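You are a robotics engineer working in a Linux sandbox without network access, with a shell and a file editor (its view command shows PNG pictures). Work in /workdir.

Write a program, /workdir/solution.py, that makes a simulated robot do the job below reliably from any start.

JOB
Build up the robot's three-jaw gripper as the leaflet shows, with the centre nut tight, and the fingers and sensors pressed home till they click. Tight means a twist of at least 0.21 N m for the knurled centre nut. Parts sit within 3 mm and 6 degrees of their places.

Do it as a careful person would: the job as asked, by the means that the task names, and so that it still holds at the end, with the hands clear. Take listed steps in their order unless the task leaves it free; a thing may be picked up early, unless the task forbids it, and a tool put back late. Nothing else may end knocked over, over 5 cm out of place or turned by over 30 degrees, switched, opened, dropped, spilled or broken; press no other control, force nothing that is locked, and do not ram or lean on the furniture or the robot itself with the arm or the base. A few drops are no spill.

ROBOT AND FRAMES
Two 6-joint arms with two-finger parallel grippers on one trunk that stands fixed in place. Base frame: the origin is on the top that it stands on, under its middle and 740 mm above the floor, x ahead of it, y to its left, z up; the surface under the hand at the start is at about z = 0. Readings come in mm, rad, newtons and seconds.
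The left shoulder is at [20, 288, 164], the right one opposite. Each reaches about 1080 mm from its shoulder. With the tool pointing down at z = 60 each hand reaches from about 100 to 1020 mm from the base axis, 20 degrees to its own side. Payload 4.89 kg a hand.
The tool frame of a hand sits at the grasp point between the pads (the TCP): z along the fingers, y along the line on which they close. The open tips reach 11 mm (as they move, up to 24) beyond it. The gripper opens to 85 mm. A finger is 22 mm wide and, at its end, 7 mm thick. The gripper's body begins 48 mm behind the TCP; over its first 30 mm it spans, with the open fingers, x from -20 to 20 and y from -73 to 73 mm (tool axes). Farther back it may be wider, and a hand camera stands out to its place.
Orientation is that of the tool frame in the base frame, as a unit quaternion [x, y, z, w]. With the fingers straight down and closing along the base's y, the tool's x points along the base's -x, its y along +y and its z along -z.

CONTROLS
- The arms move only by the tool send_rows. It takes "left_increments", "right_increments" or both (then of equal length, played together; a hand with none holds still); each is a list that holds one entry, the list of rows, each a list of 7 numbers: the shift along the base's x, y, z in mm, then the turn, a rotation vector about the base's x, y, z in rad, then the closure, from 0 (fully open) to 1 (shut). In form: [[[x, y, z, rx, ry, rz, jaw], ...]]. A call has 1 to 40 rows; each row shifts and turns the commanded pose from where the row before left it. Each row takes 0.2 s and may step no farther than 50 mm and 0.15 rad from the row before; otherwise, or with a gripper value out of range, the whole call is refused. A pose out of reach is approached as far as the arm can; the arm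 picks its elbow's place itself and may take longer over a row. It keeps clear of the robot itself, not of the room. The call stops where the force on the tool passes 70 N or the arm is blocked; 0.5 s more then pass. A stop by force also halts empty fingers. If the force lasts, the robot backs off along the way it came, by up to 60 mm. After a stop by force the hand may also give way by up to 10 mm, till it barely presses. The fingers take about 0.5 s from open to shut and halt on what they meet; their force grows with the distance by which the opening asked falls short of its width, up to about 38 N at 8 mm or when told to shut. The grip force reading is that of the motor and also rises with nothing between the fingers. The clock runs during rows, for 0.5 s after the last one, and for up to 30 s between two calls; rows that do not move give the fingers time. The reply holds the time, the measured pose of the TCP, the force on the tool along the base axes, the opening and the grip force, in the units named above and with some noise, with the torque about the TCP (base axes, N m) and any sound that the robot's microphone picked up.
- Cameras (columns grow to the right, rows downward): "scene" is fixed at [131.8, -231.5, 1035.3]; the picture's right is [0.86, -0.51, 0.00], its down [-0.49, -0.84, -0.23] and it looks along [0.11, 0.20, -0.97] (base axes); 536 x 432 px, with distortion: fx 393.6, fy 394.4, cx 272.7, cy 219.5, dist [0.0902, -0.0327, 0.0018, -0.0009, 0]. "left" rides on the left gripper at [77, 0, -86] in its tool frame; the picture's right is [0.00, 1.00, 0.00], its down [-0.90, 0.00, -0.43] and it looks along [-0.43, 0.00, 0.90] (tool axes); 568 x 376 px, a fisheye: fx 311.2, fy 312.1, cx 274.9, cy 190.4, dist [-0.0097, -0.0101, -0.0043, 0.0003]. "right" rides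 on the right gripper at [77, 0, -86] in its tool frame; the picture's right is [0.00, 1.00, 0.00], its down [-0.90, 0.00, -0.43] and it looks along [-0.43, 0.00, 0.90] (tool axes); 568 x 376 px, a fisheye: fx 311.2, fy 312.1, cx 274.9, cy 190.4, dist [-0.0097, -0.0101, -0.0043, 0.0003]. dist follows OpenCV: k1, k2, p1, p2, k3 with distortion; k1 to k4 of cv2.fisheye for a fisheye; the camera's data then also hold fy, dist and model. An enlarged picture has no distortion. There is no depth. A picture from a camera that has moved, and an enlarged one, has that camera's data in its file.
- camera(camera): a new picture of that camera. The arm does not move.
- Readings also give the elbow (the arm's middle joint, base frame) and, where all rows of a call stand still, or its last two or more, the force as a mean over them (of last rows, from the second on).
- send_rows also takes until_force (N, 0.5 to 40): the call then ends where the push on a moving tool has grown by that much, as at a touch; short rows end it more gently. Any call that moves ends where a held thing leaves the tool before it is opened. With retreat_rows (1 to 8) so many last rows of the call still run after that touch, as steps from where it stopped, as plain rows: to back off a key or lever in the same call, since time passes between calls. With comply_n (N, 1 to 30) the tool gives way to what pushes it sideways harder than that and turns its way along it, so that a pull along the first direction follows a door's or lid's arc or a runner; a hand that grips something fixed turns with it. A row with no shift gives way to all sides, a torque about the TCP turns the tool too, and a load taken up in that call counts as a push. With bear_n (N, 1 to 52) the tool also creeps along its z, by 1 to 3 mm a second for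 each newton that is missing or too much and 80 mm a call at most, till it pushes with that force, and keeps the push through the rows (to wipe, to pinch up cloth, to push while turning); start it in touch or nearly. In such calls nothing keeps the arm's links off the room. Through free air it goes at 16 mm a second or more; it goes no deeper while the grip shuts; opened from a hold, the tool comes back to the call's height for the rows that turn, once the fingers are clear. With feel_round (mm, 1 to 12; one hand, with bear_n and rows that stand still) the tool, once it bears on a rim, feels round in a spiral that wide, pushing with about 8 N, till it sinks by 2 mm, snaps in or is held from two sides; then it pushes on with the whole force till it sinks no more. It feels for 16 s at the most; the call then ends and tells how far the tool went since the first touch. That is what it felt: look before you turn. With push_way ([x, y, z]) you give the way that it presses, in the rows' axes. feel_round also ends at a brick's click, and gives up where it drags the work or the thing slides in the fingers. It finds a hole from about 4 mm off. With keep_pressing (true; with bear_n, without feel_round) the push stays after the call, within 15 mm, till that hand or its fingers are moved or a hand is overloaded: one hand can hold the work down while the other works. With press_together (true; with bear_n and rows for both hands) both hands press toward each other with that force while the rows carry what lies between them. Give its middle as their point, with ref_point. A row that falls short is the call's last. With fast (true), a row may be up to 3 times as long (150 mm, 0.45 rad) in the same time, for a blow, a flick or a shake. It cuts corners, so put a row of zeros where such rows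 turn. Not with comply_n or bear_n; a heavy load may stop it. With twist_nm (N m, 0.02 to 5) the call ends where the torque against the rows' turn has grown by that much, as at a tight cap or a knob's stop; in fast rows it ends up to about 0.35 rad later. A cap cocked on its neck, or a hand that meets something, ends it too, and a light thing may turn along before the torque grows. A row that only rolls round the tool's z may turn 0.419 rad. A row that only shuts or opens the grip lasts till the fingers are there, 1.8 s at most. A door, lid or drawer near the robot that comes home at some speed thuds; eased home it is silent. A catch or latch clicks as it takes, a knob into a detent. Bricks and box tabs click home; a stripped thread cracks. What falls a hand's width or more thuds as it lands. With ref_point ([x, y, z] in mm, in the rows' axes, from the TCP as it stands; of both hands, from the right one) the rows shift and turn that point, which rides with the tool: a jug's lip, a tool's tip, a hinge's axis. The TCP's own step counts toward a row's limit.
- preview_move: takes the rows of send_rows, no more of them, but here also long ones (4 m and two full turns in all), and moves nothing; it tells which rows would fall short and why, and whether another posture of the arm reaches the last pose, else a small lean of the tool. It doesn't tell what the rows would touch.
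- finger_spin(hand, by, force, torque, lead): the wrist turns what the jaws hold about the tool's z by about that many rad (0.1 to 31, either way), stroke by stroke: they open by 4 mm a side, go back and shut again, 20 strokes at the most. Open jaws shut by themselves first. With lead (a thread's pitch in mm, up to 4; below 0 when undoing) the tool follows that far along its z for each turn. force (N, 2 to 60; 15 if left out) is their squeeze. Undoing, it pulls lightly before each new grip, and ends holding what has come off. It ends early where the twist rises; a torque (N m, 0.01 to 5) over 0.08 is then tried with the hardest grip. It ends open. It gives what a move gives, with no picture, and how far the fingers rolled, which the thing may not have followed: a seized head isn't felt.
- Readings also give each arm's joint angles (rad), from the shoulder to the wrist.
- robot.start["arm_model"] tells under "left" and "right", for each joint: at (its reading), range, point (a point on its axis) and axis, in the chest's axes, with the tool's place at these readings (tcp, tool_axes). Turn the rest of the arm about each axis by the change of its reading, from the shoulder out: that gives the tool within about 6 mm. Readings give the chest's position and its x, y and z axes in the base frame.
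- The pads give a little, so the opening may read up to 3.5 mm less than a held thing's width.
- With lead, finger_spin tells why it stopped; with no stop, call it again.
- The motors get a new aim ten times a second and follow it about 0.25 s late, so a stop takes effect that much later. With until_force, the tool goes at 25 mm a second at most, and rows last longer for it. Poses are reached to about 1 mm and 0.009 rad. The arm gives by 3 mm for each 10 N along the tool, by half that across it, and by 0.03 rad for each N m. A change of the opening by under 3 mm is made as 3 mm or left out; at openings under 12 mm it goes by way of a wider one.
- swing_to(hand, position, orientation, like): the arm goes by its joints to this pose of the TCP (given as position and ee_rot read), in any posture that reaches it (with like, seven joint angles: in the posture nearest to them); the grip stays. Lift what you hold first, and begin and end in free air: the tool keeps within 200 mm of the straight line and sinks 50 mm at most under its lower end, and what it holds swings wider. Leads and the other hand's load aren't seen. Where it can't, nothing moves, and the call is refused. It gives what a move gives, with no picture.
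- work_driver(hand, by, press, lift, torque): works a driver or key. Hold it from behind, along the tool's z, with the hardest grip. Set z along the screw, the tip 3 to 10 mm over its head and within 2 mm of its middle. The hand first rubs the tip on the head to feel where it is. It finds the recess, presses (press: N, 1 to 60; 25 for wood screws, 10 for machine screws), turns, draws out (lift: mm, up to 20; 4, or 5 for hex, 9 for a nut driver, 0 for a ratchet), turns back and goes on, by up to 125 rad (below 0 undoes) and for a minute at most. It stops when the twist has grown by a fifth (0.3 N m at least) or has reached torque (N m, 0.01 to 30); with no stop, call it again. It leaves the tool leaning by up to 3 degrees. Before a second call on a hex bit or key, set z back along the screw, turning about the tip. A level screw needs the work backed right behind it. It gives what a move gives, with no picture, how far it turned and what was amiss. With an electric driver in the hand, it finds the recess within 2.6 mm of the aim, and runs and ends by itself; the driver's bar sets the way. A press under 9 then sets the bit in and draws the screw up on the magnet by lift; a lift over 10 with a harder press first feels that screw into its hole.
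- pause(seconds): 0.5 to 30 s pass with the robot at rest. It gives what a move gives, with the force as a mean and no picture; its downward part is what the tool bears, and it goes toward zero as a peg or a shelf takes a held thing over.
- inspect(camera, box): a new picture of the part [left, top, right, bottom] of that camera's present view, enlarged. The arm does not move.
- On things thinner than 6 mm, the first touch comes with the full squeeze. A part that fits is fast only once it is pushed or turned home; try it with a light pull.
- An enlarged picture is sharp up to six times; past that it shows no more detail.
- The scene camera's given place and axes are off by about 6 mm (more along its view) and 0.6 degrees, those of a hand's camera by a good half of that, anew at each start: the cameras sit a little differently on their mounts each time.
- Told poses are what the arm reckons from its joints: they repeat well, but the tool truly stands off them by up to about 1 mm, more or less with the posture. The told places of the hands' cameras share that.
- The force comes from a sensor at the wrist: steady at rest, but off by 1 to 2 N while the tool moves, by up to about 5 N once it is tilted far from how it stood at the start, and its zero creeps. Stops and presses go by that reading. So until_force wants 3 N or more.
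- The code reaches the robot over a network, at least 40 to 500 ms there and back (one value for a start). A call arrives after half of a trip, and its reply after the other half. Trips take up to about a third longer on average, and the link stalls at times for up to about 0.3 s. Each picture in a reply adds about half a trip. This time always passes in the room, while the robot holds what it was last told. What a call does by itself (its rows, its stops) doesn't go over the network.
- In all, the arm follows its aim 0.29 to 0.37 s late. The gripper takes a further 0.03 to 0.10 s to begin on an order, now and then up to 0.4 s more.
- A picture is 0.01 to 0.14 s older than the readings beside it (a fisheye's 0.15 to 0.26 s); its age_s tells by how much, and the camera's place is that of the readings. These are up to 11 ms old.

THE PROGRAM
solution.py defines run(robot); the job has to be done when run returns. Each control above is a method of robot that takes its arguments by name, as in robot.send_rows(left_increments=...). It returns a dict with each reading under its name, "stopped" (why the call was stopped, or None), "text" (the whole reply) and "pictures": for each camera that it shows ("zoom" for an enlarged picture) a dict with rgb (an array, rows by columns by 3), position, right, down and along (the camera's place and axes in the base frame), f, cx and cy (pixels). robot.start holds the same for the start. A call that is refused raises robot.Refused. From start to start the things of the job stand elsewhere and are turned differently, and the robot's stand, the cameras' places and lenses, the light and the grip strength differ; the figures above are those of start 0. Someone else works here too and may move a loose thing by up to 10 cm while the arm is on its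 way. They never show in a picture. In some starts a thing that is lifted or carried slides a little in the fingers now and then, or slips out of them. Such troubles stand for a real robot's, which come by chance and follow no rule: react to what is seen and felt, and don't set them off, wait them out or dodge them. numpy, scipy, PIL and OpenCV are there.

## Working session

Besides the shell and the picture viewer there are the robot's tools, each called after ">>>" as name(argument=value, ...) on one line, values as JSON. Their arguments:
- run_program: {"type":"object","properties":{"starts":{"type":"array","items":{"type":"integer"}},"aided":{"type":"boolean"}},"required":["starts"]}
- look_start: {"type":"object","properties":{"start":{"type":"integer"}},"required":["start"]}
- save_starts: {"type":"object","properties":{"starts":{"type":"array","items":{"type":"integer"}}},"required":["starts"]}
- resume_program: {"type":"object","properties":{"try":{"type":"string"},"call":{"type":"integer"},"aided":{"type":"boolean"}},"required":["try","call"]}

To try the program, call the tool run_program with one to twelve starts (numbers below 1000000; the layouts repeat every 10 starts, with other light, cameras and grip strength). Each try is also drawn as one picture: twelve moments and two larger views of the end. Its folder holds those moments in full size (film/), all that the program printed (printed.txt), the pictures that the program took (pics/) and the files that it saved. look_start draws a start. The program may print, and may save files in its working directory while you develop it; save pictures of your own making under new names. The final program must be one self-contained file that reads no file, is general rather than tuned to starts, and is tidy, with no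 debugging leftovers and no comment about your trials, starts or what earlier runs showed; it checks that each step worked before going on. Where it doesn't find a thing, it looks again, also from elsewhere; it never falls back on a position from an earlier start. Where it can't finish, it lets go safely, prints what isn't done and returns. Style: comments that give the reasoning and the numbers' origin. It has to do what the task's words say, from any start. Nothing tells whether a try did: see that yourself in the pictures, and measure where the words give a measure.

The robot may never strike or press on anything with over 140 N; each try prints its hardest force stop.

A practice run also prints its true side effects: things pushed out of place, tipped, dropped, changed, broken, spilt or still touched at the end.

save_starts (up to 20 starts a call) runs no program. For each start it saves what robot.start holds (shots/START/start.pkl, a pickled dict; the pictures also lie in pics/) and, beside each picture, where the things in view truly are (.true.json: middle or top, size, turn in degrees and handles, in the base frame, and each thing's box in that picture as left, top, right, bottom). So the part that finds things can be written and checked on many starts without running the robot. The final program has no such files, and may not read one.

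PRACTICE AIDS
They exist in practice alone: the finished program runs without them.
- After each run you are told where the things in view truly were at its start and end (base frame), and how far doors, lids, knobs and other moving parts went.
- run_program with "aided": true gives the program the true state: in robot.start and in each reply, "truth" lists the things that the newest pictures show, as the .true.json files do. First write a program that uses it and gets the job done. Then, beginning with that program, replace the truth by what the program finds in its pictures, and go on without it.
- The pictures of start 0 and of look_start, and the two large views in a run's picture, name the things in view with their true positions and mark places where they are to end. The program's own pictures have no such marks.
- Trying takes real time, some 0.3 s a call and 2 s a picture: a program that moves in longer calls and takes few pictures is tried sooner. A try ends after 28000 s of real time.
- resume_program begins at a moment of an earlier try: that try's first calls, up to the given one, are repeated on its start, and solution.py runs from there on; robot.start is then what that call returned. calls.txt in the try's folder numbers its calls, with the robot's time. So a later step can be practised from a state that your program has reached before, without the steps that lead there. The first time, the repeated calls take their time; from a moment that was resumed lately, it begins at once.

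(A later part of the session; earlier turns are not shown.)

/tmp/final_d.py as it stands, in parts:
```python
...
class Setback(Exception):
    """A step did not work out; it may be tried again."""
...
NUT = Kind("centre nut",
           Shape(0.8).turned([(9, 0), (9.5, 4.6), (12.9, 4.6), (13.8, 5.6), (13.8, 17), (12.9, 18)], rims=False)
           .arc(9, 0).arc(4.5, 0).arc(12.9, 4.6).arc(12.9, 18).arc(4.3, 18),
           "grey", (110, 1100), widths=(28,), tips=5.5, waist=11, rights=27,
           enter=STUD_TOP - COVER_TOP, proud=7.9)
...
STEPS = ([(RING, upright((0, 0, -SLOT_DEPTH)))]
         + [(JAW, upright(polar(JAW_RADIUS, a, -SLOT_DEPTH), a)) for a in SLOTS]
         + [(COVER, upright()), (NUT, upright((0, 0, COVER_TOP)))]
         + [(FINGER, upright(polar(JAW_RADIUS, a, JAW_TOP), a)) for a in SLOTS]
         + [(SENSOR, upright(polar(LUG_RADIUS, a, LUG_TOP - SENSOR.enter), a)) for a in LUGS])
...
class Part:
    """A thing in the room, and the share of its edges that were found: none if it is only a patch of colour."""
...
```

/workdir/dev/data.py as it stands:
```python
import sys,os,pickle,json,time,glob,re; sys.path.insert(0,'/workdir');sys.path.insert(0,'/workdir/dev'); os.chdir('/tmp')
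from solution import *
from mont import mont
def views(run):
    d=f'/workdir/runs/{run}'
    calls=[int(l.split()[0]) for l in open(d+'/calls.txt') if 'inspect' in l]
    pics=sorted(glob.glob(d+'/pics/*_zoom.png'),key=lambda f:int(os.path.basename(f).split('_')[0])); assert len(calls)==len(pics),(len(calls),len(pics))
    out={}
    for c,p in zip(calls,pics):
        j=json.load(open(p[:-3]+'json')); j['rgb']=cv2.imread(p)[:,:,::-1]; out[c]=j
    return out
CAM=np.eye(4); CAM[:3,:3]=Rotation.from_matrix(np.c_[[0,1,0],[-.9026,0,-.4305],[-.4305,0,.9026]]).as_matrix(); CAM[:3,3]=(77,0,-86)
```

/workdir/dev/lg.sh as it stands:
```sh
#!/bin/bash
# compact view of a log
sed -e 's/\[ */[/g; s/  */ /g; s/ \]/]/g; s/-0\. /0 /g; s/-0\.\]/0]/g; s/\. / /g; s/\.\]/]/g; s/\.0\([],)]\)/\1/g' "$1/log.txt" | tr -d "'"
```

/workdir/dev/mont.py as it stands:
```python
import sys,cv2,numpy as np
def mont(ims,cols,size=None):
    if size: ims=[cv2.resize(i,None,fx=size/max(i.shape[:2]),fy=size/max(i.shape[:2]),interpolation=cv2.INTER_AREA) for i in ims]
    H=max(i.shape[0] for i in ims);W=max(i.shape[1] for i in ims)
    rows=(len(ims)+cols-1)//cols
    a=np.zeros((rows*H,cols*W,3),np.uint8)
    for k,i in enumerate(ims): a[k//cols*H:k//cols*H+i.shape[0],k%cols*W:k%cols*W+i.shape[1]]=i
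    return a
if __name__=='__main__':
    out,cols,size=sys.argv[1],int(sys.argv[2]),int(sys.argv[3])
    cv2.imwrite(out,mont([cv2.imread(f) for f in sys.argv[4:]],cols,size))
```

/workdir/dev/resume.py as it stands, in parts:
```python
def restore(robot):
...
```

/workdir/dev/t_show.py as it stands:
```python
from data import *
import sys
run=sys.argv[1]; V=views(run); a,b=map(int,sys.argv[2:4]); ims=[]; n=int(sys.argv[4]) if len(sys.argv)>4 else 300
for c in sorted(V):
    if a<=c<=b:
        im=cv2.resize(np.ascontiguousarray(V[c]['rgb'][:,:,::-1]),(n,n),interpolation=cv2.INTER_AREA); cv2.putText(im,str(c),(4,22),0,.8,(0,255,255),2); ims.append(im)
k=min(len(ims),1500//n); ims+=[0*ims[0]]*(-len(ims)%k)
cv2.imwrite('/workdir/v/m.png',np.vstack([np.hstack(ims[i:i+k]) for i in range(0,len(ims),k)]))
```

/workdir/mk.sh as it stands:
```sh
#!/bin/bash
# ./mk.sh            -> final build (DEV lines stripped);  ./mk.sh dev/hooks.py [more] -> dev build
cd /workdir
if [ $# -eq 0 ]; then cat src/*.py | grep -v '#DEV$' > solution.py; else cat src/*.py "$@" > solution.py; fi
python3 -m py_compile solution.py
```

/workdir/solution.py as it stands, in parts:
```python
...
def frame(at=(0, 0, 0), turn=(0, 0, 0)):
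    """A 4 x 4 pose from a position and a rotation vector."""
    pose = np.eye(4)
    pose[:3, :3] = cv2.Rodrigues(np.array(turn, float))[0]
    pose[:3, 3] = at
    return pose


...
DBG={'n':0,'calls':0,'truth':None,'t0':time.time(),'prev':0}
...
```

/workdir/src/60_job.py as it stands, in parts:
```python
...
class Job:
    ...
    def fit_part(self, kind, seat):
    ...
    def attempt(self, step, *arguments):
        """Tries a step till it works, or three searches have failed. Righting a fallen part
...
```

View /workdir/v/m.png

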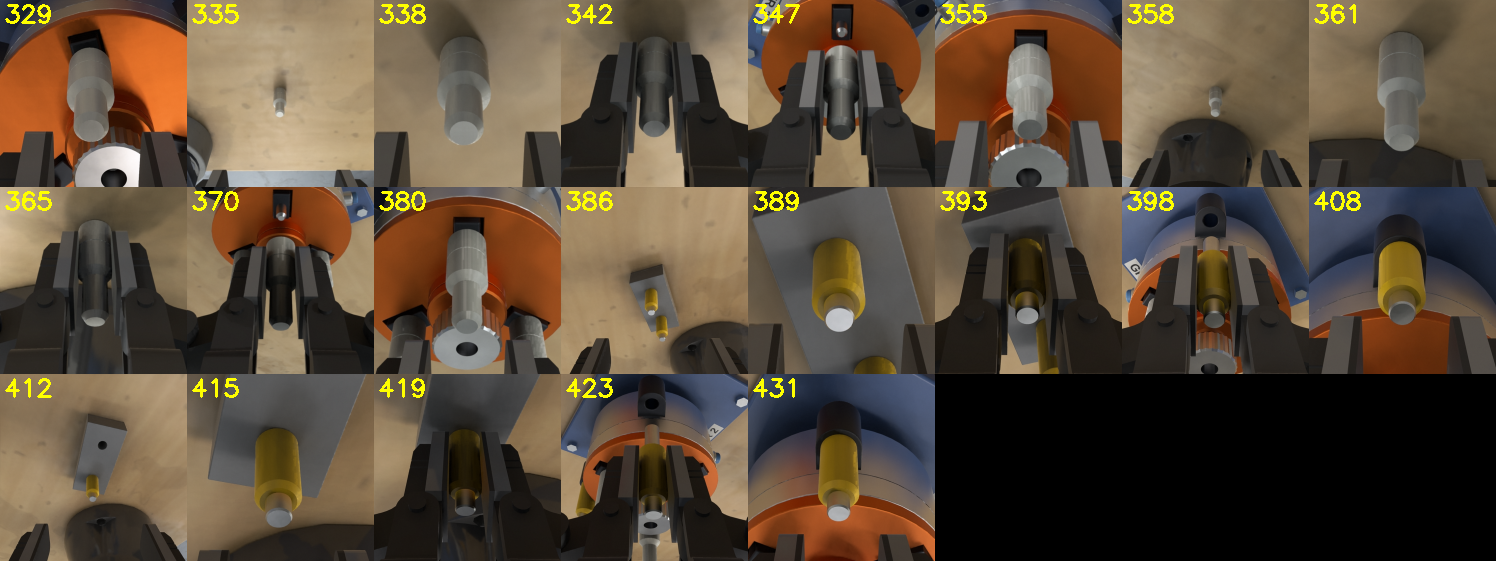

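>>> run_program(starts=[809,1277])

```text
start 809: the program ran to its end; ended at 979 s after 374 calls; force stops 0; side effects: none; picture: runs/035_start809/film.png
truly, at the start (base frame, mm): bronze wedge ring middle [147.0, 159.0, 11.0], turned -109.0 degrees; base jaw middle [202.0, 188.0, 16.0], turned -78.0 degrees; base jaw middle [377.0, 134.0, 16.0], turned -66.0 degrees; base jaw middle [332.0, 297.0, 16.0], turned -80.0 degrees; slotted cover middle [387.0, -151.0, 9.0], turned -61.0 degrees; knurled centre nut middle [80.0, 137.0, 9.0], turned -88.0 degrees; gripper finger middle [158.0, -219.0, 22.0], turned -76.0 degrees; gripper finger middle [319.0, -325.0, 22.0], turned -117.0 degrees; gripper finger middle [93.0, -285.0, 22.0], turned -107.0 degrees; jaw sensor middle [183.0, 318.0, 33.0], turned -123.0 degrees; jaw sensor middle [159.0, 281.0, 33.0], turned -123.0 degrees; lid middle [615.0, -500.0, 160.0], turned -90.0 degrees; leaflet middle [620.0, -51.0, 133.0], turned -94.0 degrees; travel mug middle [615.0, -500.0, 77.0], turned -90.0 degrees; tape measure middle [615.0, 430.0, 33.0], turned -65.0 degrees
truly, at the end (base frame, mm): bronze wedge ring middle [260.0, 0.0, 67.0], turned -161.0 degrees; base jaw middle [244.0, 28.0, 72.0], turned 119.0 degrees; base jaw middle [292.0, 0.0, 72.0], turned 0.0 degrees; base jaw middle [245.0, -27.0, 72.0], turned 59.0 degrees; slotted cover middle [260.0, 0.0, 77.0], turned -91.0 degrees; knurled centre nut middle [260.0, 0.0, 95.0], turned -136.0 degrees; gripper finger middle [292.0, 0.0, 99.0], turned -151.0 degrees; gripper finger middle [245.0, -27.0, 99.0], turned 3.0 degrees; gripper finger middle [244.0, 28.0, 99.0], turned -47.0 degrees; jaw sensor middle [289.0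, -50.0, 63.0], turned -93.0 degrees; jaw sensor middle [289.0, 50.0, 63.0], turned 27.0 degrees
Setback: stopped in row 8 (right hand): the held thing left the tool; the commanded pose is now the measured one
The gripper is built up.

start 1277: the program ran to its end; ended at 718 s after 287 calls; force stops 0; side effects: none; picture: runs/035_start1277/film.png
truly, at the start (base frame, mm): bronze wedge ring middle [198.0, 139.0, 11.0], turned -80.0 degrees; base jaw middle [313.0, 121.0, 16.0], turned -87.0 degrees; base jaw middle [379.0, 91.0, 16.0], turned -123.0 degrees; base jaw middle [241.0, 327.0, 16.0], turned -125.0 degrees; slotted cover middle [371.0, -63.0, 9.0], turned -121.0 degrees; knurled centre nut middle [340.0, 248.0, 9.0], turned -69.0 degrees; gripper finger middle [265.0, -144.0, 22.0], turned -92.0 degrees; gripper finger middle [76.0, -145.0, 22.0], turned -107.0 degrees; gripper finger middle [172.0, -377.0, 22.0], turned -108.0 degrees; jaw sensor middle [154.0, 318.0, 33.0], turned -73.0 degrees; jaw sensor middle [167.0, 276.0, 33.0], turned -73.0 degrees; leaflet middle [621.0, -64.0, 133.0], turned -84.0 degrees; lid middle [615.0, -500.0, 160.0], turned -90.0 degrees; travel mug middle [615.0, -500.0, 77.0], turned -90.0 degrees; tape measure middle [615.0, 430.0, 33.0], turned -65.0 degrees
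truly, at the end (base frame, mm): bronze wedge ring middle [260.0, 0.0, 67.0], turned -95.0 degrees; base jaw middle [291.0, 0.0, 72.0], turned 0.0 degrees; base jaw middle [245.0, 27.0, 72.0], turned 119.0 degrees; base jaw middle [244.0, -27.0, 72.0], turned -121.0 degrees; slotted cover middle [261.0, 0.0, 77.0], turned -90.0 degrees; knurled centre nut middle [260.0, 0.0, 95.0], turned -83.0 degrees; gripper finger middle [291.0, 0.0, 99.0], turned 119.0 degrees; gripper finger middle [245.0, 27.0, 99.0], turned 43.0 degrees; gripper finger middle [244.0, -27.0, 99.0], turned 102.0 degrees; jaw sensor middle [289.0, -50.0, 63.0], turned -73.0 degrees; jaw sensor middle [289.0, 50.0, 63.0], turned 76.0 degrees
The gripper is built up.
```

```bash
cd /workdir; dev/lg.sh runs/035_start809 | awk '/=== step 5/,/=== step 6/' | grep -v "in hand\|preview" | tail -12 | cut -c1-170; echo; dev/lg.sh runs/035_start1277 | grep -B6 "SETBACK.*fell short" | cut -c1-220; python3 dev/mkresume.py 035_start809 5; cat > dev/exp9.py <<'E'
def run(robot):
    job=restore(robot); job.arm=job.arms[1]; job.arm.closure=1.0; first=[1]
    def step(kind,seat):
        if first: first.pop(); job.load=Part(NUT,np.eye(4)); job.held=np.eye(4); raise Setback('resumed')
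        job.fit_part(kind,seat)
    job.attempt(step,*STEPS[5]); print('fitted',len(job.bench.fitted))
E
./mk.sh dev/hooks.py dev/resume.py dev/exp9.py
```

```text
 slide [0 0 0.2] swing [0 0.1 0] 0.99
 body [-0.1 -0.2 0] r[0 0 0] 0.26
 touch [0.2 0.1 7.9] r[0 -0.2 -0.3] call 195
 #196 t=444 send_rows: the right tool went since the first touch: [0, -0.1, -0.6] | stopped in row 2 (right hand): it sank and bears again, or is held from two sides; the
 pressed 10 [259.22 0.46 122.94] [0.4 0.8 0.8]
 felt [0.1 0.2 7.4] r[0.3 -0.2 0.4]
 #197 t=508 finger_spin: fingers rolled: 20.595 | strokes: 7
 #199 t=570 finger_spin: fingers rolled: 16.406 | strokes: 6
 #201 t=603 finger_spin: fingers rolled: 1.065 | strokes: 4 | stopped: the twist at the wrist rose to the torque asked for
 #204 t=608 send_rows: stopped in row 3 (right hand): the torque grew by the amount asked; the commanded pose is now the measured one
 seated [0.2 0.2 0] r[0.2 0 0] 0.94
=== step 6 call 207 t=612 real=970

035_start809 call 174 t 396.9
```

>>> resume_program(try="034_start809", call=174)

```text
start 809: the program ran to its end; ended at 564 s after 23 calls; force stops 0; side effects: none; picture: runs/036_start809/film.png
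truly, at the start (base frame, mm): bronze wedge ring middle [147.0, 159.0, 11.0], turned -109.0 degrees; base jaw middle [202.0, 188.0, 16.0], turned -78.0 degrees; base jaw middle [377.0, 134.0, 16.0], turned -66.0 degrees; base jaw middle [332.0, 297.0, 16.0], turned -80.0 degrees; slotted cover middle [387.0, -151.0, 9.0], turned -61.0 degrees; knurled centre nut middle [80.0, 137.0, 9.0], turned -88.0 degrees; gripper finger middle [158.0, -219.0, 22.0], turned -76.0 degrees; gripper finger middle [319.0, -325.0, 22.0], turned -117.0 degrees; gripper finger middle [93.0, -285.0, 22.0], turned -107.0 degrees; jaw sensor middle [183.0, 318.0, 33.0], turned -123.0 degrees; jaw sensor middle [159.0, 281.0, 33.0], turned -123.0 degrees; lid middle [615.0, -500.0, 160.0], turned -90.0 degrees; leaflet middle [620.0, -51.0, 133.0], turned -94.0 degrees; travel mug middle [615.0, -500.0, 77.0], turned -90.0 degrees; tape measure middle [615.0, 430.0, 33.0], turned -65.0 degrees
truly, at the end (base frame, mm): bronze wedge ring middle [260.0, 0.0, 67.0], turned -138.0 degrees; base jaw middle [244.0, 27.0, 72.0], turned 119.0 degrees; base jaw middle [290.0, 0.0, 72.0], turned 0.0 degrees; base jaw middle [245.0, -26.0, 72.0], turned 59.0 degrees; slotted cover middle [260.0, 0.0, 77.0], turned -91.0 degrees; knurled centre nut middle [260.0, 0.0, 95.0], turned -137.0 degrees; gripper finger middle [158.0, -219.0, 22.0], turned -76.0 degrees; gripper finger middle [319.0, -325.0, 22.0], turned -117.0 degrees; gripper finger middle [93.0, -285.0, 22.0], turned -107.0 degrees; jaw sensor middle [183.0, 318.0, 33.0], turned -123.0 degrees; jaw sensor middle [159.0, 281.0, 33.0], turned -123.0 degrees; sensor block middle [171.0, 299.0, 12.0], turned -123.0 degrees; leaflet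 middle [620.0, -51.0, 133.0], turned -94.0 degrees
Setback: resumed
fitted 6
```

```bash
cd /workdir; ./mk.sh; cp solution.py /tmp/final_e.py; md5sum solution.py; awk 'length>120' solution.py | wc -l; grep -c "DBG\|#DEV\|overlay" solution.py; python3 - <<'E'
L=[l.split() for l in open('/workdir/runs/034_start1277/calls.txt')]
print(' '.join('%s:%d:%s'%(l[0],float(l[1]),l[3][:1]) for l in L[215:275]))
E
cd dev; python3 t_show.py 034_start1277 185 292 187
```

```text
46cb3422faec2d795ab64b99e4e3ec31  solution.py
0
0
216:443:p 217:449:s 218:449:i 219:450:p 220:455:s 221:455:i 222:456:p 223:461:s 224:461:i 225:462:p 226:465:s 227:465:i 228:466:i 229:466:p 230:473:s 231:473:i 232:501:p 233:505:s 234:505:i 235:507:s 236:508:s 237:509:s 238:510:s 239:512:s 240:514:s 241:514:i 242:516:s 243:516:p 244:517:s 245:519:p 246:519:p 247:519:p 248:527:s 249:529:s 250:529:i 251:531:s 252:534:s 253:536:s 254:538:s 255:539:s 256:540:s 257:541:s 258:541:p 259:542:s 260:543:s 261:544:p 262:549:s 263:549:i 264:550:p 265:557:s 266:557:i 267:558:p 268:566:s 269:568:s 270:568:i 271:569:p 272:572:s 273:572:i 274:573:p 275:578:s
```

View /workdir/v/m.png

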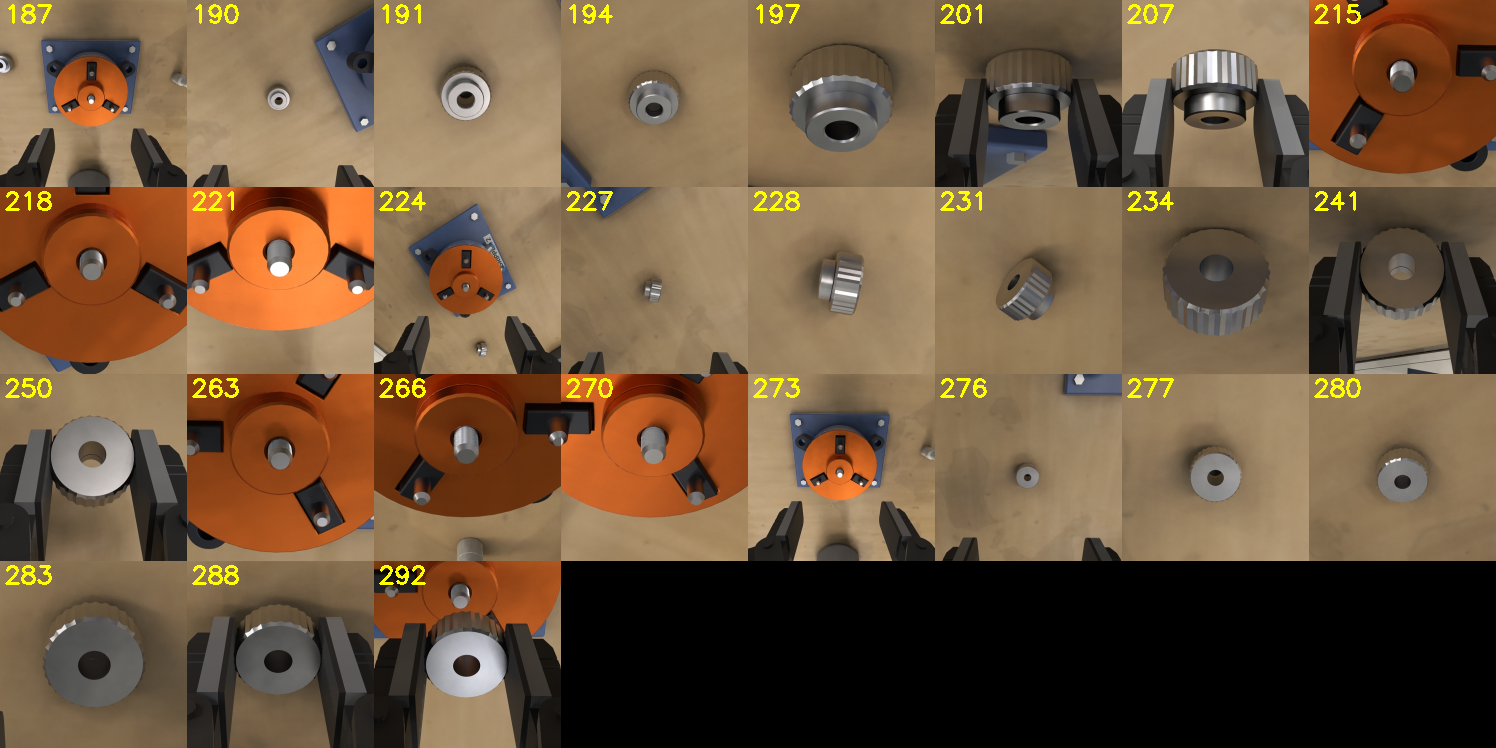

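>>> run_program(starts=[7211,48532,903,260114,3345,77786,514027,6698,12459,830])

```text
start 7211: the program ran to its end; ended at 866 s after 335 calls; force stops 0; side effects: none; picture: runs/037_start7211/film.png
truly, at the start (base frame, mm): bronze wedge ring middle [151.0, -26.0, 11.0], turned -82.0 degrees; base jaw middle [274.0, 91.0, 16.0], turned -121.0 degrees; base jaw middle [183.0, 36.0, 16.0], turned -128.0 degrees; base jaw middle [231.0, 147.0, 16.0], turned -87.0 degrees; slotted cover middle [294.0, -247.0, 9.0], turned -98.0 degrees; knurled centre nut middle [123.0, 113.0, 9.0], turned -93.0 degrees; gripper finger middle [198.0, -166.0, 22.0], turned -77.0 degrees; gripper finger middle [299.0, -352.0, 22.0], turned -68.0 degrees; gripper finger middle [209.0, -371.0, 22.0], turned -122.0 degrees; jaw sensor middle [129.0, 255.0, 33.0], turned -65.0 degrees; jaw sensor middle [148.0, 215.0, 33.0], turned -65.0 degrees; lid middle [615.0, -550.0, 160.0], turned -90.0 degrees; leaflet middle [648.0, -25.0, 133.0], turned -93.0 degrees; travel mug middle [615.0, -550.0, 77.0], turned -90.0 degrees
truly, at the end (base frame, mm): bronze wedge ring middle [260.0, -50.0, 67.0], turned -170.0 degrees; base jaw middle [244.0, -24.0, 72.0], turned 120.0 degrees; base jaw middle [291.0, -50.0, 72.0], turned 0.0 degrees; base jaw middle [244.0, -77.0, 72.0], turned 60.0 degrees; slotted cover middle [259.0, -50.0, 77.0], turned -89.0 degrees; knurled centre nut middle [260.0, -50.0, 95.0], turned -144.0 degrees; gripper finger middle [291.0, -50.0, 99.0], turned -167.0 degrees; gripper finger middle [244.0, -24.0, 99.0], turned 52.0 degrees; gripper finger middle [244.0, -77.0, 99.0], turned 43.0 degrees; jaw sensor middle [289.0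, -100.0, 63.0], turned -35.0 degrees; jaw sensor middle [289.0, 0.0, 63.0], turned 54.0 degrees
Setback: the wedge ring is no longer where it was
The gripper is built up.

start 48532: the program ran to its end; ended at 802 s after 303 calls; force stops 0; side effects: none; picture: runs/037_start48532/film.png
truly, at the start (base frame, mm): bronze wedge ring middle [236.0, 91.0, 11.0], turned -95.0 degrees; base jaw middle [252.0, 176.0, 16.0], turned -113.0 degrees; base jaw middle [205.0, 193.0, 16.0], turned -62.0 degrees; base jaw middle [159.0, 150.0, 16.0], turned -74.0 degrees; slotted cover middle [194.0, -136.0, 9.0], turned -74.0 degrees; knurled centre nut middle [103.0, 120.0, 9.0], turned -109.0 degrees; gripper finger middle [299.0, -257.0, 22.0], turned -105.0 degrees; gripper finger middle [318.0, -213.0, 22.0], turned -84.0 degrees; gripper finger middle [218.0, -362.0, 22.0], turned -78.0 degrees; jaw sensor middle [189.0, 329.0, 33.0], turned -94.0 degrees; jaw sensor middle [186.0, 285.0, 33.0], turned -94.0 degrees; lid middle [615.0, -500.0, 160.0], turned -90.0 degrees; leaflet middle [583.0, 65.0, 133.0], turned -70.0 degrees; travel mug middle [615.0, -500.0, 77.0], turned -90.0 degrees; tape measure middle [615.0, 430.0, 33.0], turned -65.0 degrees
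truly, at the end (base frame, mm): bronze wedge ring middle [260.0, 0.0, 67.0], turned -110.0 degrees; base jaw middle [245.0, 26.0, 72.0], turned 120.0 degrees; base jaw middle [244.0, -27.0, 72.0], turned -121.0 degrees; slotted cover middle [260.0, -1.0, 77.0], turned 29.0 degrees; knurled centre nut middle [260.0, 0.0, 95.0], turned -162.0 degrees; gripper finger middle [245.0, 26.0, 99.0], turned 16.0 degrees; gripper finger middle [291.0, 0.0, 99.0], turned -159.0 degrees; gripper finger middle [244.0, -27.0, 99.0], turned 103.0 degrees; jaw sensor middle [289.0, -50.0, 63.0], turned -156.0 degrees
The gripper is built up.

start 903: the program ran to its end; ended at 868 s after 347 calls; force stops 0; side effects: none; picture: runs/037_start903/film.png
truly, at the start (base frame, mm): bronze wedge ring middle [150.0, 32.0, 11.0], turned -120.0 degrees; base jaw middle [296.0, 88.0, 16.0], turned -117.0 degrees; base jaw middle [353.0, 143.0, 16.0], turned -68.0 degrees; base jaw middle [390.0, 260.0, 16.0], turned -93.0 degrees; slotted cover middle [372.0, -152.0, 9.0], turned -93.0 degrees; knurled centre nut middle [101.0, 114.0, 9.0], turned -93.0 degrees; gripper finger middle [233.0, -215.0, 22.0], turned -69.0 degrees; gripper finger middle [287.0, -400.0, 22.0], turned -106.0 degrees; jaw sensor middle [111.0, 265.0, 33.0], turned -81.0 degrees; jaw sensor middle [118.0, 222.0, 33.0], turned -81.0 degrees; lid middle [615.0, -550.0, 160.0], turned -90.0 degrees; leaflet middle [629.0, -158.0, 133.0], turned -86.0 degrees; travel mug middle [615.0, -550.0, 77.0], turned -90.0 degrees; tape measure middle [615.0, 380.0, 33.0], turned -65.0 degrees
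truly, at the end (base frame, mm): bronze wedge ring middle [260.0, -50.0, 67.0], turned -150.0 degrees; base jaw middle [291.0, -50.0, 72.0], turned 0.0 degrees; base jaw middle [244.0, -22.0, 72.0], turned 120.0 degrees; base jaw middle [245.0, -76.0, 72.0], turned 59.0 degrees; slotted cover middle [260.0, -50.0, 77.0], turned -90.0 degrees; knurled centre nut middle [260.0, -50.0, 95.0], turned 155.0 degrees; gripper finger middle [291.0, -50.0, 99.0], turned 171.0 degrees; gripper finger middle [244.0, -22.0, 99.0], turned -16.0 degrees; gripper finger middle [245.0, -76.0, 99.0], turned 30.0 degrees; jaw sensor middle [289.0, -100.0, 63.0], turned -51.0 degrees; jaw sensor middle [289.0, 0.0, 63.0], turned 39.0 degrees
Setback: the centre nut has to be put down for a better hold
The gripper is built up.

start 260114: the program ran to its end; ended at 708 s after 285 calls; force stops 0; side effects: none; picture: runs/037_start260114/film.png
truly, at the start (base frame, mm): bronze wedge ring middle [171.0, 122.0, 11.0], turned -65.0 degrees; base jaw middle [303.0, 139.0, 16.0], turned -59.0 degrees; base jaw middle [377.0, 197.0, 16.0], turned -111.0 degrees; base jaw middle [208.0, 232.0, 16.0], turned -128.0 degrees; slotted cover middle [353.0, -180.0, 9.0], turned -93.0 degrees; knurled centre nut middle [246.0, 183.0, 9.0], turned -107.0 degrees; gripper finger middle [227.0, -189.0, 22.0], turned -59.0 degrees; gripper finger middle [297.0, -317.0, 22.0], turned -89.0 degrees; gripper finger middle [190.0, -247.0, 22.0], turned -116.0 degrees; jaw sensor middle [118.0, 265.0, 33.0], turned -64.0 degrees; jaw sensor middle [138.0, 225.0, 33.0], turned -64.0 degrees; leaflet middle [612.0, -3.0, 133.0], turned -81.0 degrees; lid middle [615.0, -500.0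, 160.0], turned -90.0 degrees; tape measure middle [615.0, 430.0, 33.0], turned -65.0 degrees; travel mug middle [615.0, -500.0, 77.0], turned -90.0 degrees
truly, at the end (base frame, mm): bronze wedge ring middle [260.0, 0.0, 67.0], turned -80.0 degrees; base jaw middle [291.0, 0.0, 72.0], turned 0.0 degrees; base jaw middle [245.0, 26.0, 72.0], turned 120.0 degrees; base jaw middle [244.0, -27.0, 72.0], turned -121.0 degrees; slotted cover middle [261.0, 0.0, 77.0], turned -91.0 degrees; knurled centre nut middle [260.0, 0.0, 95.0], turned -125.0 degrees; gripper finger middle [291.0, 0.0, 99.0], turned -179.0 degrees; gripper finger middle [244.0, -27.0, 99.0], turned 31.0 degrees; gripper finger middle [245.0, 26.0, 99.0], turned 34.0 degrees; jaw sensor middle [289.0, -50.0, 63.0], turned -64.0 degrees; jaw sensor middle [289.0, 50.0, 63.0], turned 56.0 degrees
The gripper is built up.

start 3345: the program ran to its end; ended at 815 s after 334 calls; force stops 0; side effects: none; picture: runs/037_start3345/film.png
truly, at the start (base frame, mm): bronze wedge ring middle [210.0, 98.0, 11.0], turned -56.0 degrees; base jaw middle [385.0, 86.0, 16.0], turned -94.0 degrees; base jaw middle [289.0, 166.0, 16.0], turned -97.0 degrees; base jaw middle [376.0, 254.0, 16.0], turned -93.0 degrees; slotted cover middle [259.0, -124.0, 9.0], turned -101.0 degrees; knurled centre nut middle [243.0, 176.0, 9.0], turned -99.0 degrees; gripper finger middle [106.0, -196.0, 22.0], turned -97.0 degrees; gripper finger middle [210.0, -239.0, 22.0], turned -69.0 degrees; gripper finger middle [344.0, -328.0, 22.0], turned -62.0 degrees; jaw sensor middle [192.0, 327.0, 33.0], turned -123.0 degrees; jaw sensor middle [168.0, 291.0, 33.0], turned -123.0 degrees;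 leaflet middle [577.0, 110.0, 133.0], turned -71.0 degrees; lid middle [615.0, -500.0, 160.0], turned -90.0 degrees; tape measure middle [615.0, 430.0, 33.0], turned -65.0 degrees; travel mug middle [615.0, -500.0, 77.0], turned -90.0 degrees
truly, at the end (base frame, mm): bronze wedge ring middle [260.0, 0.0, 67.0], turned -71.0 degrees; base jaw middle [292.0, 0.0, 72.0], turned 0.0 degrees; base jaw middle [245.0, 27.0, 72.0], turned 120.0 degrees; base jaw middle [244.0, -27.0, 72.0], turned -121.0 degrees; slotted cover middle [260.0, 0.0, 77.0], turned -90.0 degrees; knurled centre nut middle [260.0, 0.0, 95.0], turned -126.0 degrees; gripper finger middle [292.0, 0.0, 99.0], turned -112.0 degrees; gripper finger middle [245.0, 27.0, 99.0], turned 51.0 degrees; gripper finger middle [244.0, -27.0, 99.0], turned 58.0 degrees; jaw sensor middle [289.0, -50.0, 63.0], turned 176.0 degrees; jaw sensor middle [289.0, 50.0, 63.0], turned 26.0 degrees
Setback: the base jaw has to be put down for a better hold
The gripper is built up.

start 77786: the program ran to its end; ended at 835 s after 316 calls; force stops 0; side effects: none; picture: runs/037_start77786/film.png
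truly, at the start (base frame, mm): bronze wedge ring middle [119.0, 59.0, 11.0], turned -124.0 degrees; base jaw middle [351.0, 83.0, 16.0], turned -90.0 degrees; base jaw middle [271.0, 232.0, 16.0], turned -66.0 degrees; base jaw middle [228.0, 243.0, 16.0], turned -124.0 degrees; slotted cover middle [338.0, -183.0, 9.0], turned -103.0 degrees; knurled centre nut middle [214.0, 160.0, 9.0], turned -119.0 degrees; gripper finger middle [100.0, -110.0, 22.0], turned -61.0 degrees; gripper finger middle [234.0, -177.0, 22.0], turned -105.0 degrees; gripper finger middle [153.0, -293.0, 22.0], turned -61.0 degrees; jaw sensor middle [111.0, 235.0, 33.0], turned -82.0 degrees; jaw sensor middle [117.0, 191.0, 33.0], turned -82.0 degrees; lid middle [615.0, -500.0, 160.0], turned -90.0 degrees; leaflet middle [629.0, -119.0, 133.0], turned -99.0 degrees; travel mug middle [615.0, -500.0, 77.0], turned -90.0 degrees; tape measure middle [615.0, 430.0, 33.0], turned -65.0 degrees
truly, at the end (base frame, mm): base jaw middle [290.0, 0.0, 72.0], turned 0.0 degrees; base jaw middle [245.0, -26.0, 72.0], turned 59.0 degrees; base jaw middle [245.0, 27.0, 72.0], turned 119.0 degrees; slotted cover middle [260.0, 0.0, 77.0], turned -91.0 degrees; knurled centre nut middle [260.0, 0.0, 95.0], turned -157.0 degrees; gripper finger middle [290.0, 0.0, 99.0], turned -32.0 degrees; gripper finger middle [245.0, 27.0, 99.0], turned 15.0 degrees; gripper finger middle [245.0, -26.0, 99.0], turned 89.0 degrees; jaw sensor middle [289.0, -50.0, 63.0], turned -82.0 degrees; jaw sensor middle [289.0, 50.0, 63.0], turned 7.0 degrees
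Setback: the base jaw is no longer where it was
The gripper is built up.

start 514027: the program ran to its end; ended at 967 s after 368 calls; force stops 0; side effects: none; picture: runs/037_start514027/film.png
truly, at the start (base frame, mm): bronze wedge ring middle [198.0, 139.0, 11.0], turned -80.0 degrees; base jaw middle [313.0, 121.0, 16.0], turned -87.0 degrees; base jaw middle [379.0, 91.0, 16.0], turned -123.0 degrees; base jaw middle [241.0, 327.0, 16.0], turned -125.0 degrees; slotted cover middle [371.0, -63.0, 9.0], turned -121.0 degrees; knurled centre nut middle [340.0, 248.0, 9.0], turned -69.0 degrees; gripper finger middle [265.0, -144.0, 22.0], turned -92.0 degrees; gripper finger middle [76.0, -145.0, 22.0], turned -107.0 degrees; gripper finger middle [172.0, -377.0, 22.0], turned -108.0 degrees; jaw sensor middle [154.0, 318.0, 33.0], turned -73.0 degrees; jaw sensor middle [167.0, 276.0, 33.0], turned -73.0 degrees; lid middle [615.0, -500.0, 160.0], turned -90.0 degrees; leaflet middle [621.0, -64.0, 133.0], turned -84.0 degrees; travel mug middle [615.0, -500.0, 77.0], turned -90.0 degrees; tape measure middle [615.0, 430.0, 33.0], turned -65.0 degrees
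truly, at the end (base frame, mm): bronze wedge ring middle [260.0, 0.0, 67.0], turned -95.0 degrees; base jaw middle [290.0, 0.0, 72.0], turned 0.0 degrees; base jaw middle [244.0, 27.0, 72.0], turned 119.0 degrees; base jaw middle [244.0, -28.0, 72.0], turned -120.0 degrees; slotted cover middle [260.0, 0.0, 77.0], turned 30.0 degrees; knurled centre nut middle [260.0, 0.0, 95.0], turned -90.0 degrees; gripper finger middle [290.0, 0.0, 99.0], turned 118.0 degrees; gripper finger middle [244.0, 27.0, 99.0], turned 43.0 degrees; gripper finger middle [244.0, -28.0, 99.0], turned 104.0 degrees; jaw sensor middle [289.0, -50.0, 63.0], turned -73.0 degrees; jaw sensor middle [289.0, 50.0, 63.0], turned 90.0 degrees
Setback: stopped in row 13 (right hand): the held thing left the tool; the commanded pose is now the measured one
The gripper is built up.

start 6698: the program ran to its end; ended at 742 s after 293 calls; force stops 0; side effects: none; picture: runs/037_start6698/film.png
truly, at the start (base frame, mm): bronze wedge ring middle [208.0, 134.0, 11.0], turned -82.0 degrees; base jaw middle [265.0, 101.0, 16.0], turned -109.0 degrees; base jaw middle [350.0, 160.0, 16.0], turned -60.0 degrees; base jaw middle [383.0, 275.0, 16.0], turned -95.0 degrees; slotted cover middle [327.0, -137.0, 9.0], turned -100.0 degrees; knurled centre nut middle [206.0, 252.0, 9.0], turned -71.0 degrees; gripper finger middle [229.0, -161.0, 22.0], turned -88.0 degrees; gripper finger middle [96.0, -164.0, 22.0], turned -66.0 degrees; gripper finger middle [179.0, -360.0, 22.0], turned -127.0 degrees; jaw sensor middle [143.0, 310.0, 33.0], turned -83.0 degrees; jaw sensor middle [149.0, 266.0, 33.0], turned -83.0 degrees; leaflet middle [612.0, 69.0, 133.0], turned -83.0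 degrees; lid middle [615.0, -500.0, 160.0], turned -90.0 degrees; travel mug middle [615.0, -500.0, 77.0], turned -90.0 degrees; tape measure middle [615.0, 430.0, 33.0], turned -65.0 degrees
truly, at the end (base frame, mm): bronze wedge ring middle [260.0, 0.0, 67.0], turned -96.0 degrees; base jaw middle [290.0, 0.0, 72.0], turned 0.0 degrees; base jaw middle [244.0, 27.0, 72.0], turned 119.0 degrees; base jaw middle [245.0, -26.0, 72.0], turned 59.0 degrees; slotted cover middle [260.0, 0.0, 77.0], turned -91.0 degrees; knurled centre nut middle [260.0, 0.0, 95.0], turned -57.0 degrees; gripper finger middle [290.0, 0.0, 99.0], turned -178.0 degrees; gripper finger middle [244.0, 27.0, 99.0], turned 54.0 degrees; gripper finger middle [245.0, -26.0, 99.0], turned 52.0 degrees; jaw sensor middle [289.0, -50.0, 63.0], turned -52.0 degrees; jaw sensor middle [289.0, 50.0, 63.0], turned 97.0 degrees
The gripper is built up.

start 12459: the program ran to its end; ended at 769 s after 286 calls; force stops 0; side effects: none; picture: runs/037_start12459/film.png
truly, at the start (base frame, mm): bronze wedge ring middle [147.0, 159.0, 11.0], turned -109.0 degrees; base jaw middle [202.0, 188.0, 16.0], turned -78.0 degrees; base jaw middle [377.0, 134.0, 16.0], turned -66.0 degrees; base jaw middle [332.0, 297.0, 16.0], turned -80.0 degrees; slotted cover middle [387.0, -151.0, 9.0], turned -61.0 degrees; knurled centre nut middle [80.0, 137.0, 9.0], turned -88.0 degrees; gripper finger middle [158.0, -219.0, 22.0], turned -76.0 degrees; gripper finger middle [319.0, -325.0, 22.0], turned -117.0 degrees; gripper finger middle [93.0, -285.0, 22.0], turned -107.0 degrees; jaw sensor middle [183.0, 318.0, 33.0], turned -123.0 degrees; jaw sensor middle [159.0, 281.0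, 33.0], turned -123.0 degrees; leaflet middle [620.0, -51.0, 133.0], turned -94.0 degrees; lid middle [615.0, -500.0, 160.0], turned -90.0 degrees; tape measure middle [615.0, 430.0, 33.0], turned -65.0 degrees; travel mug middle [615.0, -500.0, 77.0], turned -90.0 degrees
truly, at the end (base frame, mm): bronze wedge ring middle [260.0, 0.0, 67.0], turned -139.0 degrees; base jaw middle [244.0, 28.0, 72.0], turned 120.0 degrees; base jaw middle [292.0, 0.0, 72.0], turned 0.0 degrees; base jaw middle [244.0, -27.0, 72.0], turned 60.0 degrees; slotted cover middle [260.0, 1.0, 77.0], turned 30.0 degrees; knurled centre nut middle [260.0, 0.0, 95.0], turned -140.0 degrees; gripper finger middle [292.0, 0.0, 99.0], turned -166.0 degrees; gripper finger middle [244.0, -27.0, 99.0], turned 3.0 degrees; gripper finger middle [244.0, 28.0, 99.0], turned -46.0 degrees; jaw sensor middle [289.0, -50.0, 63.0], turned -93.0 degrees; jaw sensor middle [289.0, 50.0, 63.0], turned 27.0 degrees
The gripper is built up.

start 830: the program ran to its end; ended at 912 s after 318 calls; force stops 0; side effects: none; picture: runs/037_start830/film.png
truly, at the start (base frame, mm): bronze wedge ring middle [165.0, 2.0, 11.0], turned -78.0 degrees; base jaw middle [200.0, 121.0, 16.0], turned -54.0 degrees; base jaw middle [323.0, 150.0, 16.0], turned -58.0 degrees; base jaw middle [331.0, 210.0, 16.0], turned -78.0 degrees; slotted cover middle [243.0, -184.0, 9.0], turned -107.0 degrees; knurled centre nut middle [148.0, 178.0, 9.0], turned -85.0 degrees; gripper finger middle [139.0, -154.0, 22.0], turned -117.0 degrees; gripper finger middle [180.0, -280.0, 22.0], turned -78.0 degrees; gripper finger middle [292.0, -330.0, 22.0], turned -73.0 degrees; leaflet middle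 [654.0, -20.0, 133.0], turned -89.0 degrees; lid middle [615.0, -550.0, 160.0], turned -90.0 degrees; travel mug middle [615.0, -550.0, 77.0], turned -90.0 degrees; tape measure middle [615.0, 380.0, 33.0], turned -65.0 degrees
truly, at the end (base frame, mm): bronze wedge ring middle [260.0, -50.0, 67.0], turned -92.0 degrees; base jaw middle [292.0, -50.0, 72.0], turned 0.0 degrees; base jaw middle [244.0, -23.0, 72.0], turned 120.0 degrees; base jaw middle [245.0, -77.0, 72.0], turned 60.0 degrees; slotted cover middle [260.0, -50.0, 77.0], turned -89.0 degrees; knurled centre nut middle [260.0, -50.0, 95.0], turned -123.0 degrees; gripper finger middle [292.0, -50.0, 99.0], turned -146.0 degrees; gripper finger middle [244.0, -23.0, 99.0], turned 43.0 degrees; gripper finger middle [245.0, -77.0, 99.0], turned 32.0 degrees; jaw sensor middle [289.0, -100.0, 63.0], turned -93.0 degrees; jaw sensor middle [289.0, 0.0, 63.0], turned 25.0 degrees
Setback: the centre nut is no longer where it was
The gripper is built up.
```

```bash
cd /workdir/dev; cat > t_end.py <<'E'
from data import *
def im(run,V,c,n=187):
    i=cv2.resize(np.ascontiguousarray(V[c]['rgb'][:,:,::-1]),(n,n),interpolation=cv2.INTER_AREA); cv2.putText(i,'%s #%d'%(run[9:],c),(3,16),0,.55,(0,255,255),2); return i
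out=[]
run='037_start48532'; V=views(run); k=sorted(V); out+=[im(run,V,c) for c in (k[19],k[-6],k[-1])]
run='037_start77786'; V=views(run); k=sorted(V); out+=[im(run,V,k[14])]
run='037_start514027'; V=views(run); k=sorted(V); i=[j for j,c in enumerate(k) if j>3 and V[c]['position'][2]>700][0]; out+=[im(run,V,c) for c in k[i-2:i+2]]
cv2.imwrite('/workdir/v/m.png',np.hstack(out))
E
python3 t_end.py; cd ..; md5sum solution.py /tmp/final_e.py
```

```text
46cb3422faec2d795ab64b99e4e3ec31  solution.py
46cb3422faec2d795ab64b99e4e3ec31  /tmp/final_e.py
```

View /workdir/v/m.png

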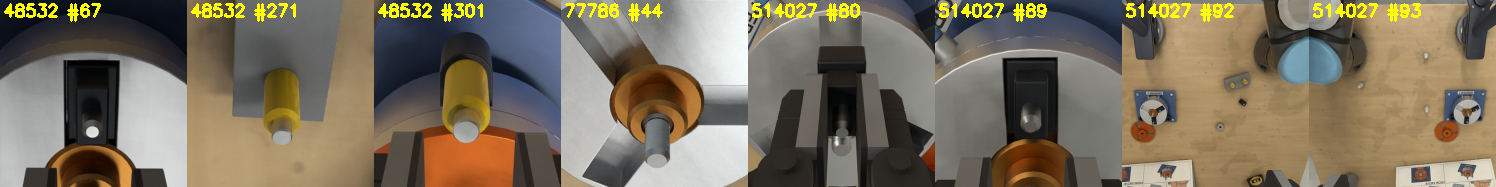

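```bash
cd /workdir/dev; python3 - <<'E'
exec(open('t_end.py').read().split('out=[]')[0])
run='037_start514027'; V=views(run); k=sorted(V); hi=[j for j,c in enumerate(k) if j>3 and V[c]['position'][2]>700]; print([k[j] for j in hi])
i=hi[-2]; cv2.imwrite('/workdir/v/m.png',np.hstack([im(run,V,c,220) for c in k[i-2:i+2]]))
E
```

```text
[92, 93, 171, 172]
```

View /workdir/v/m.png

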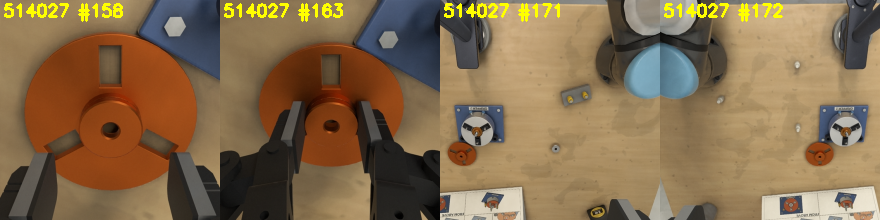

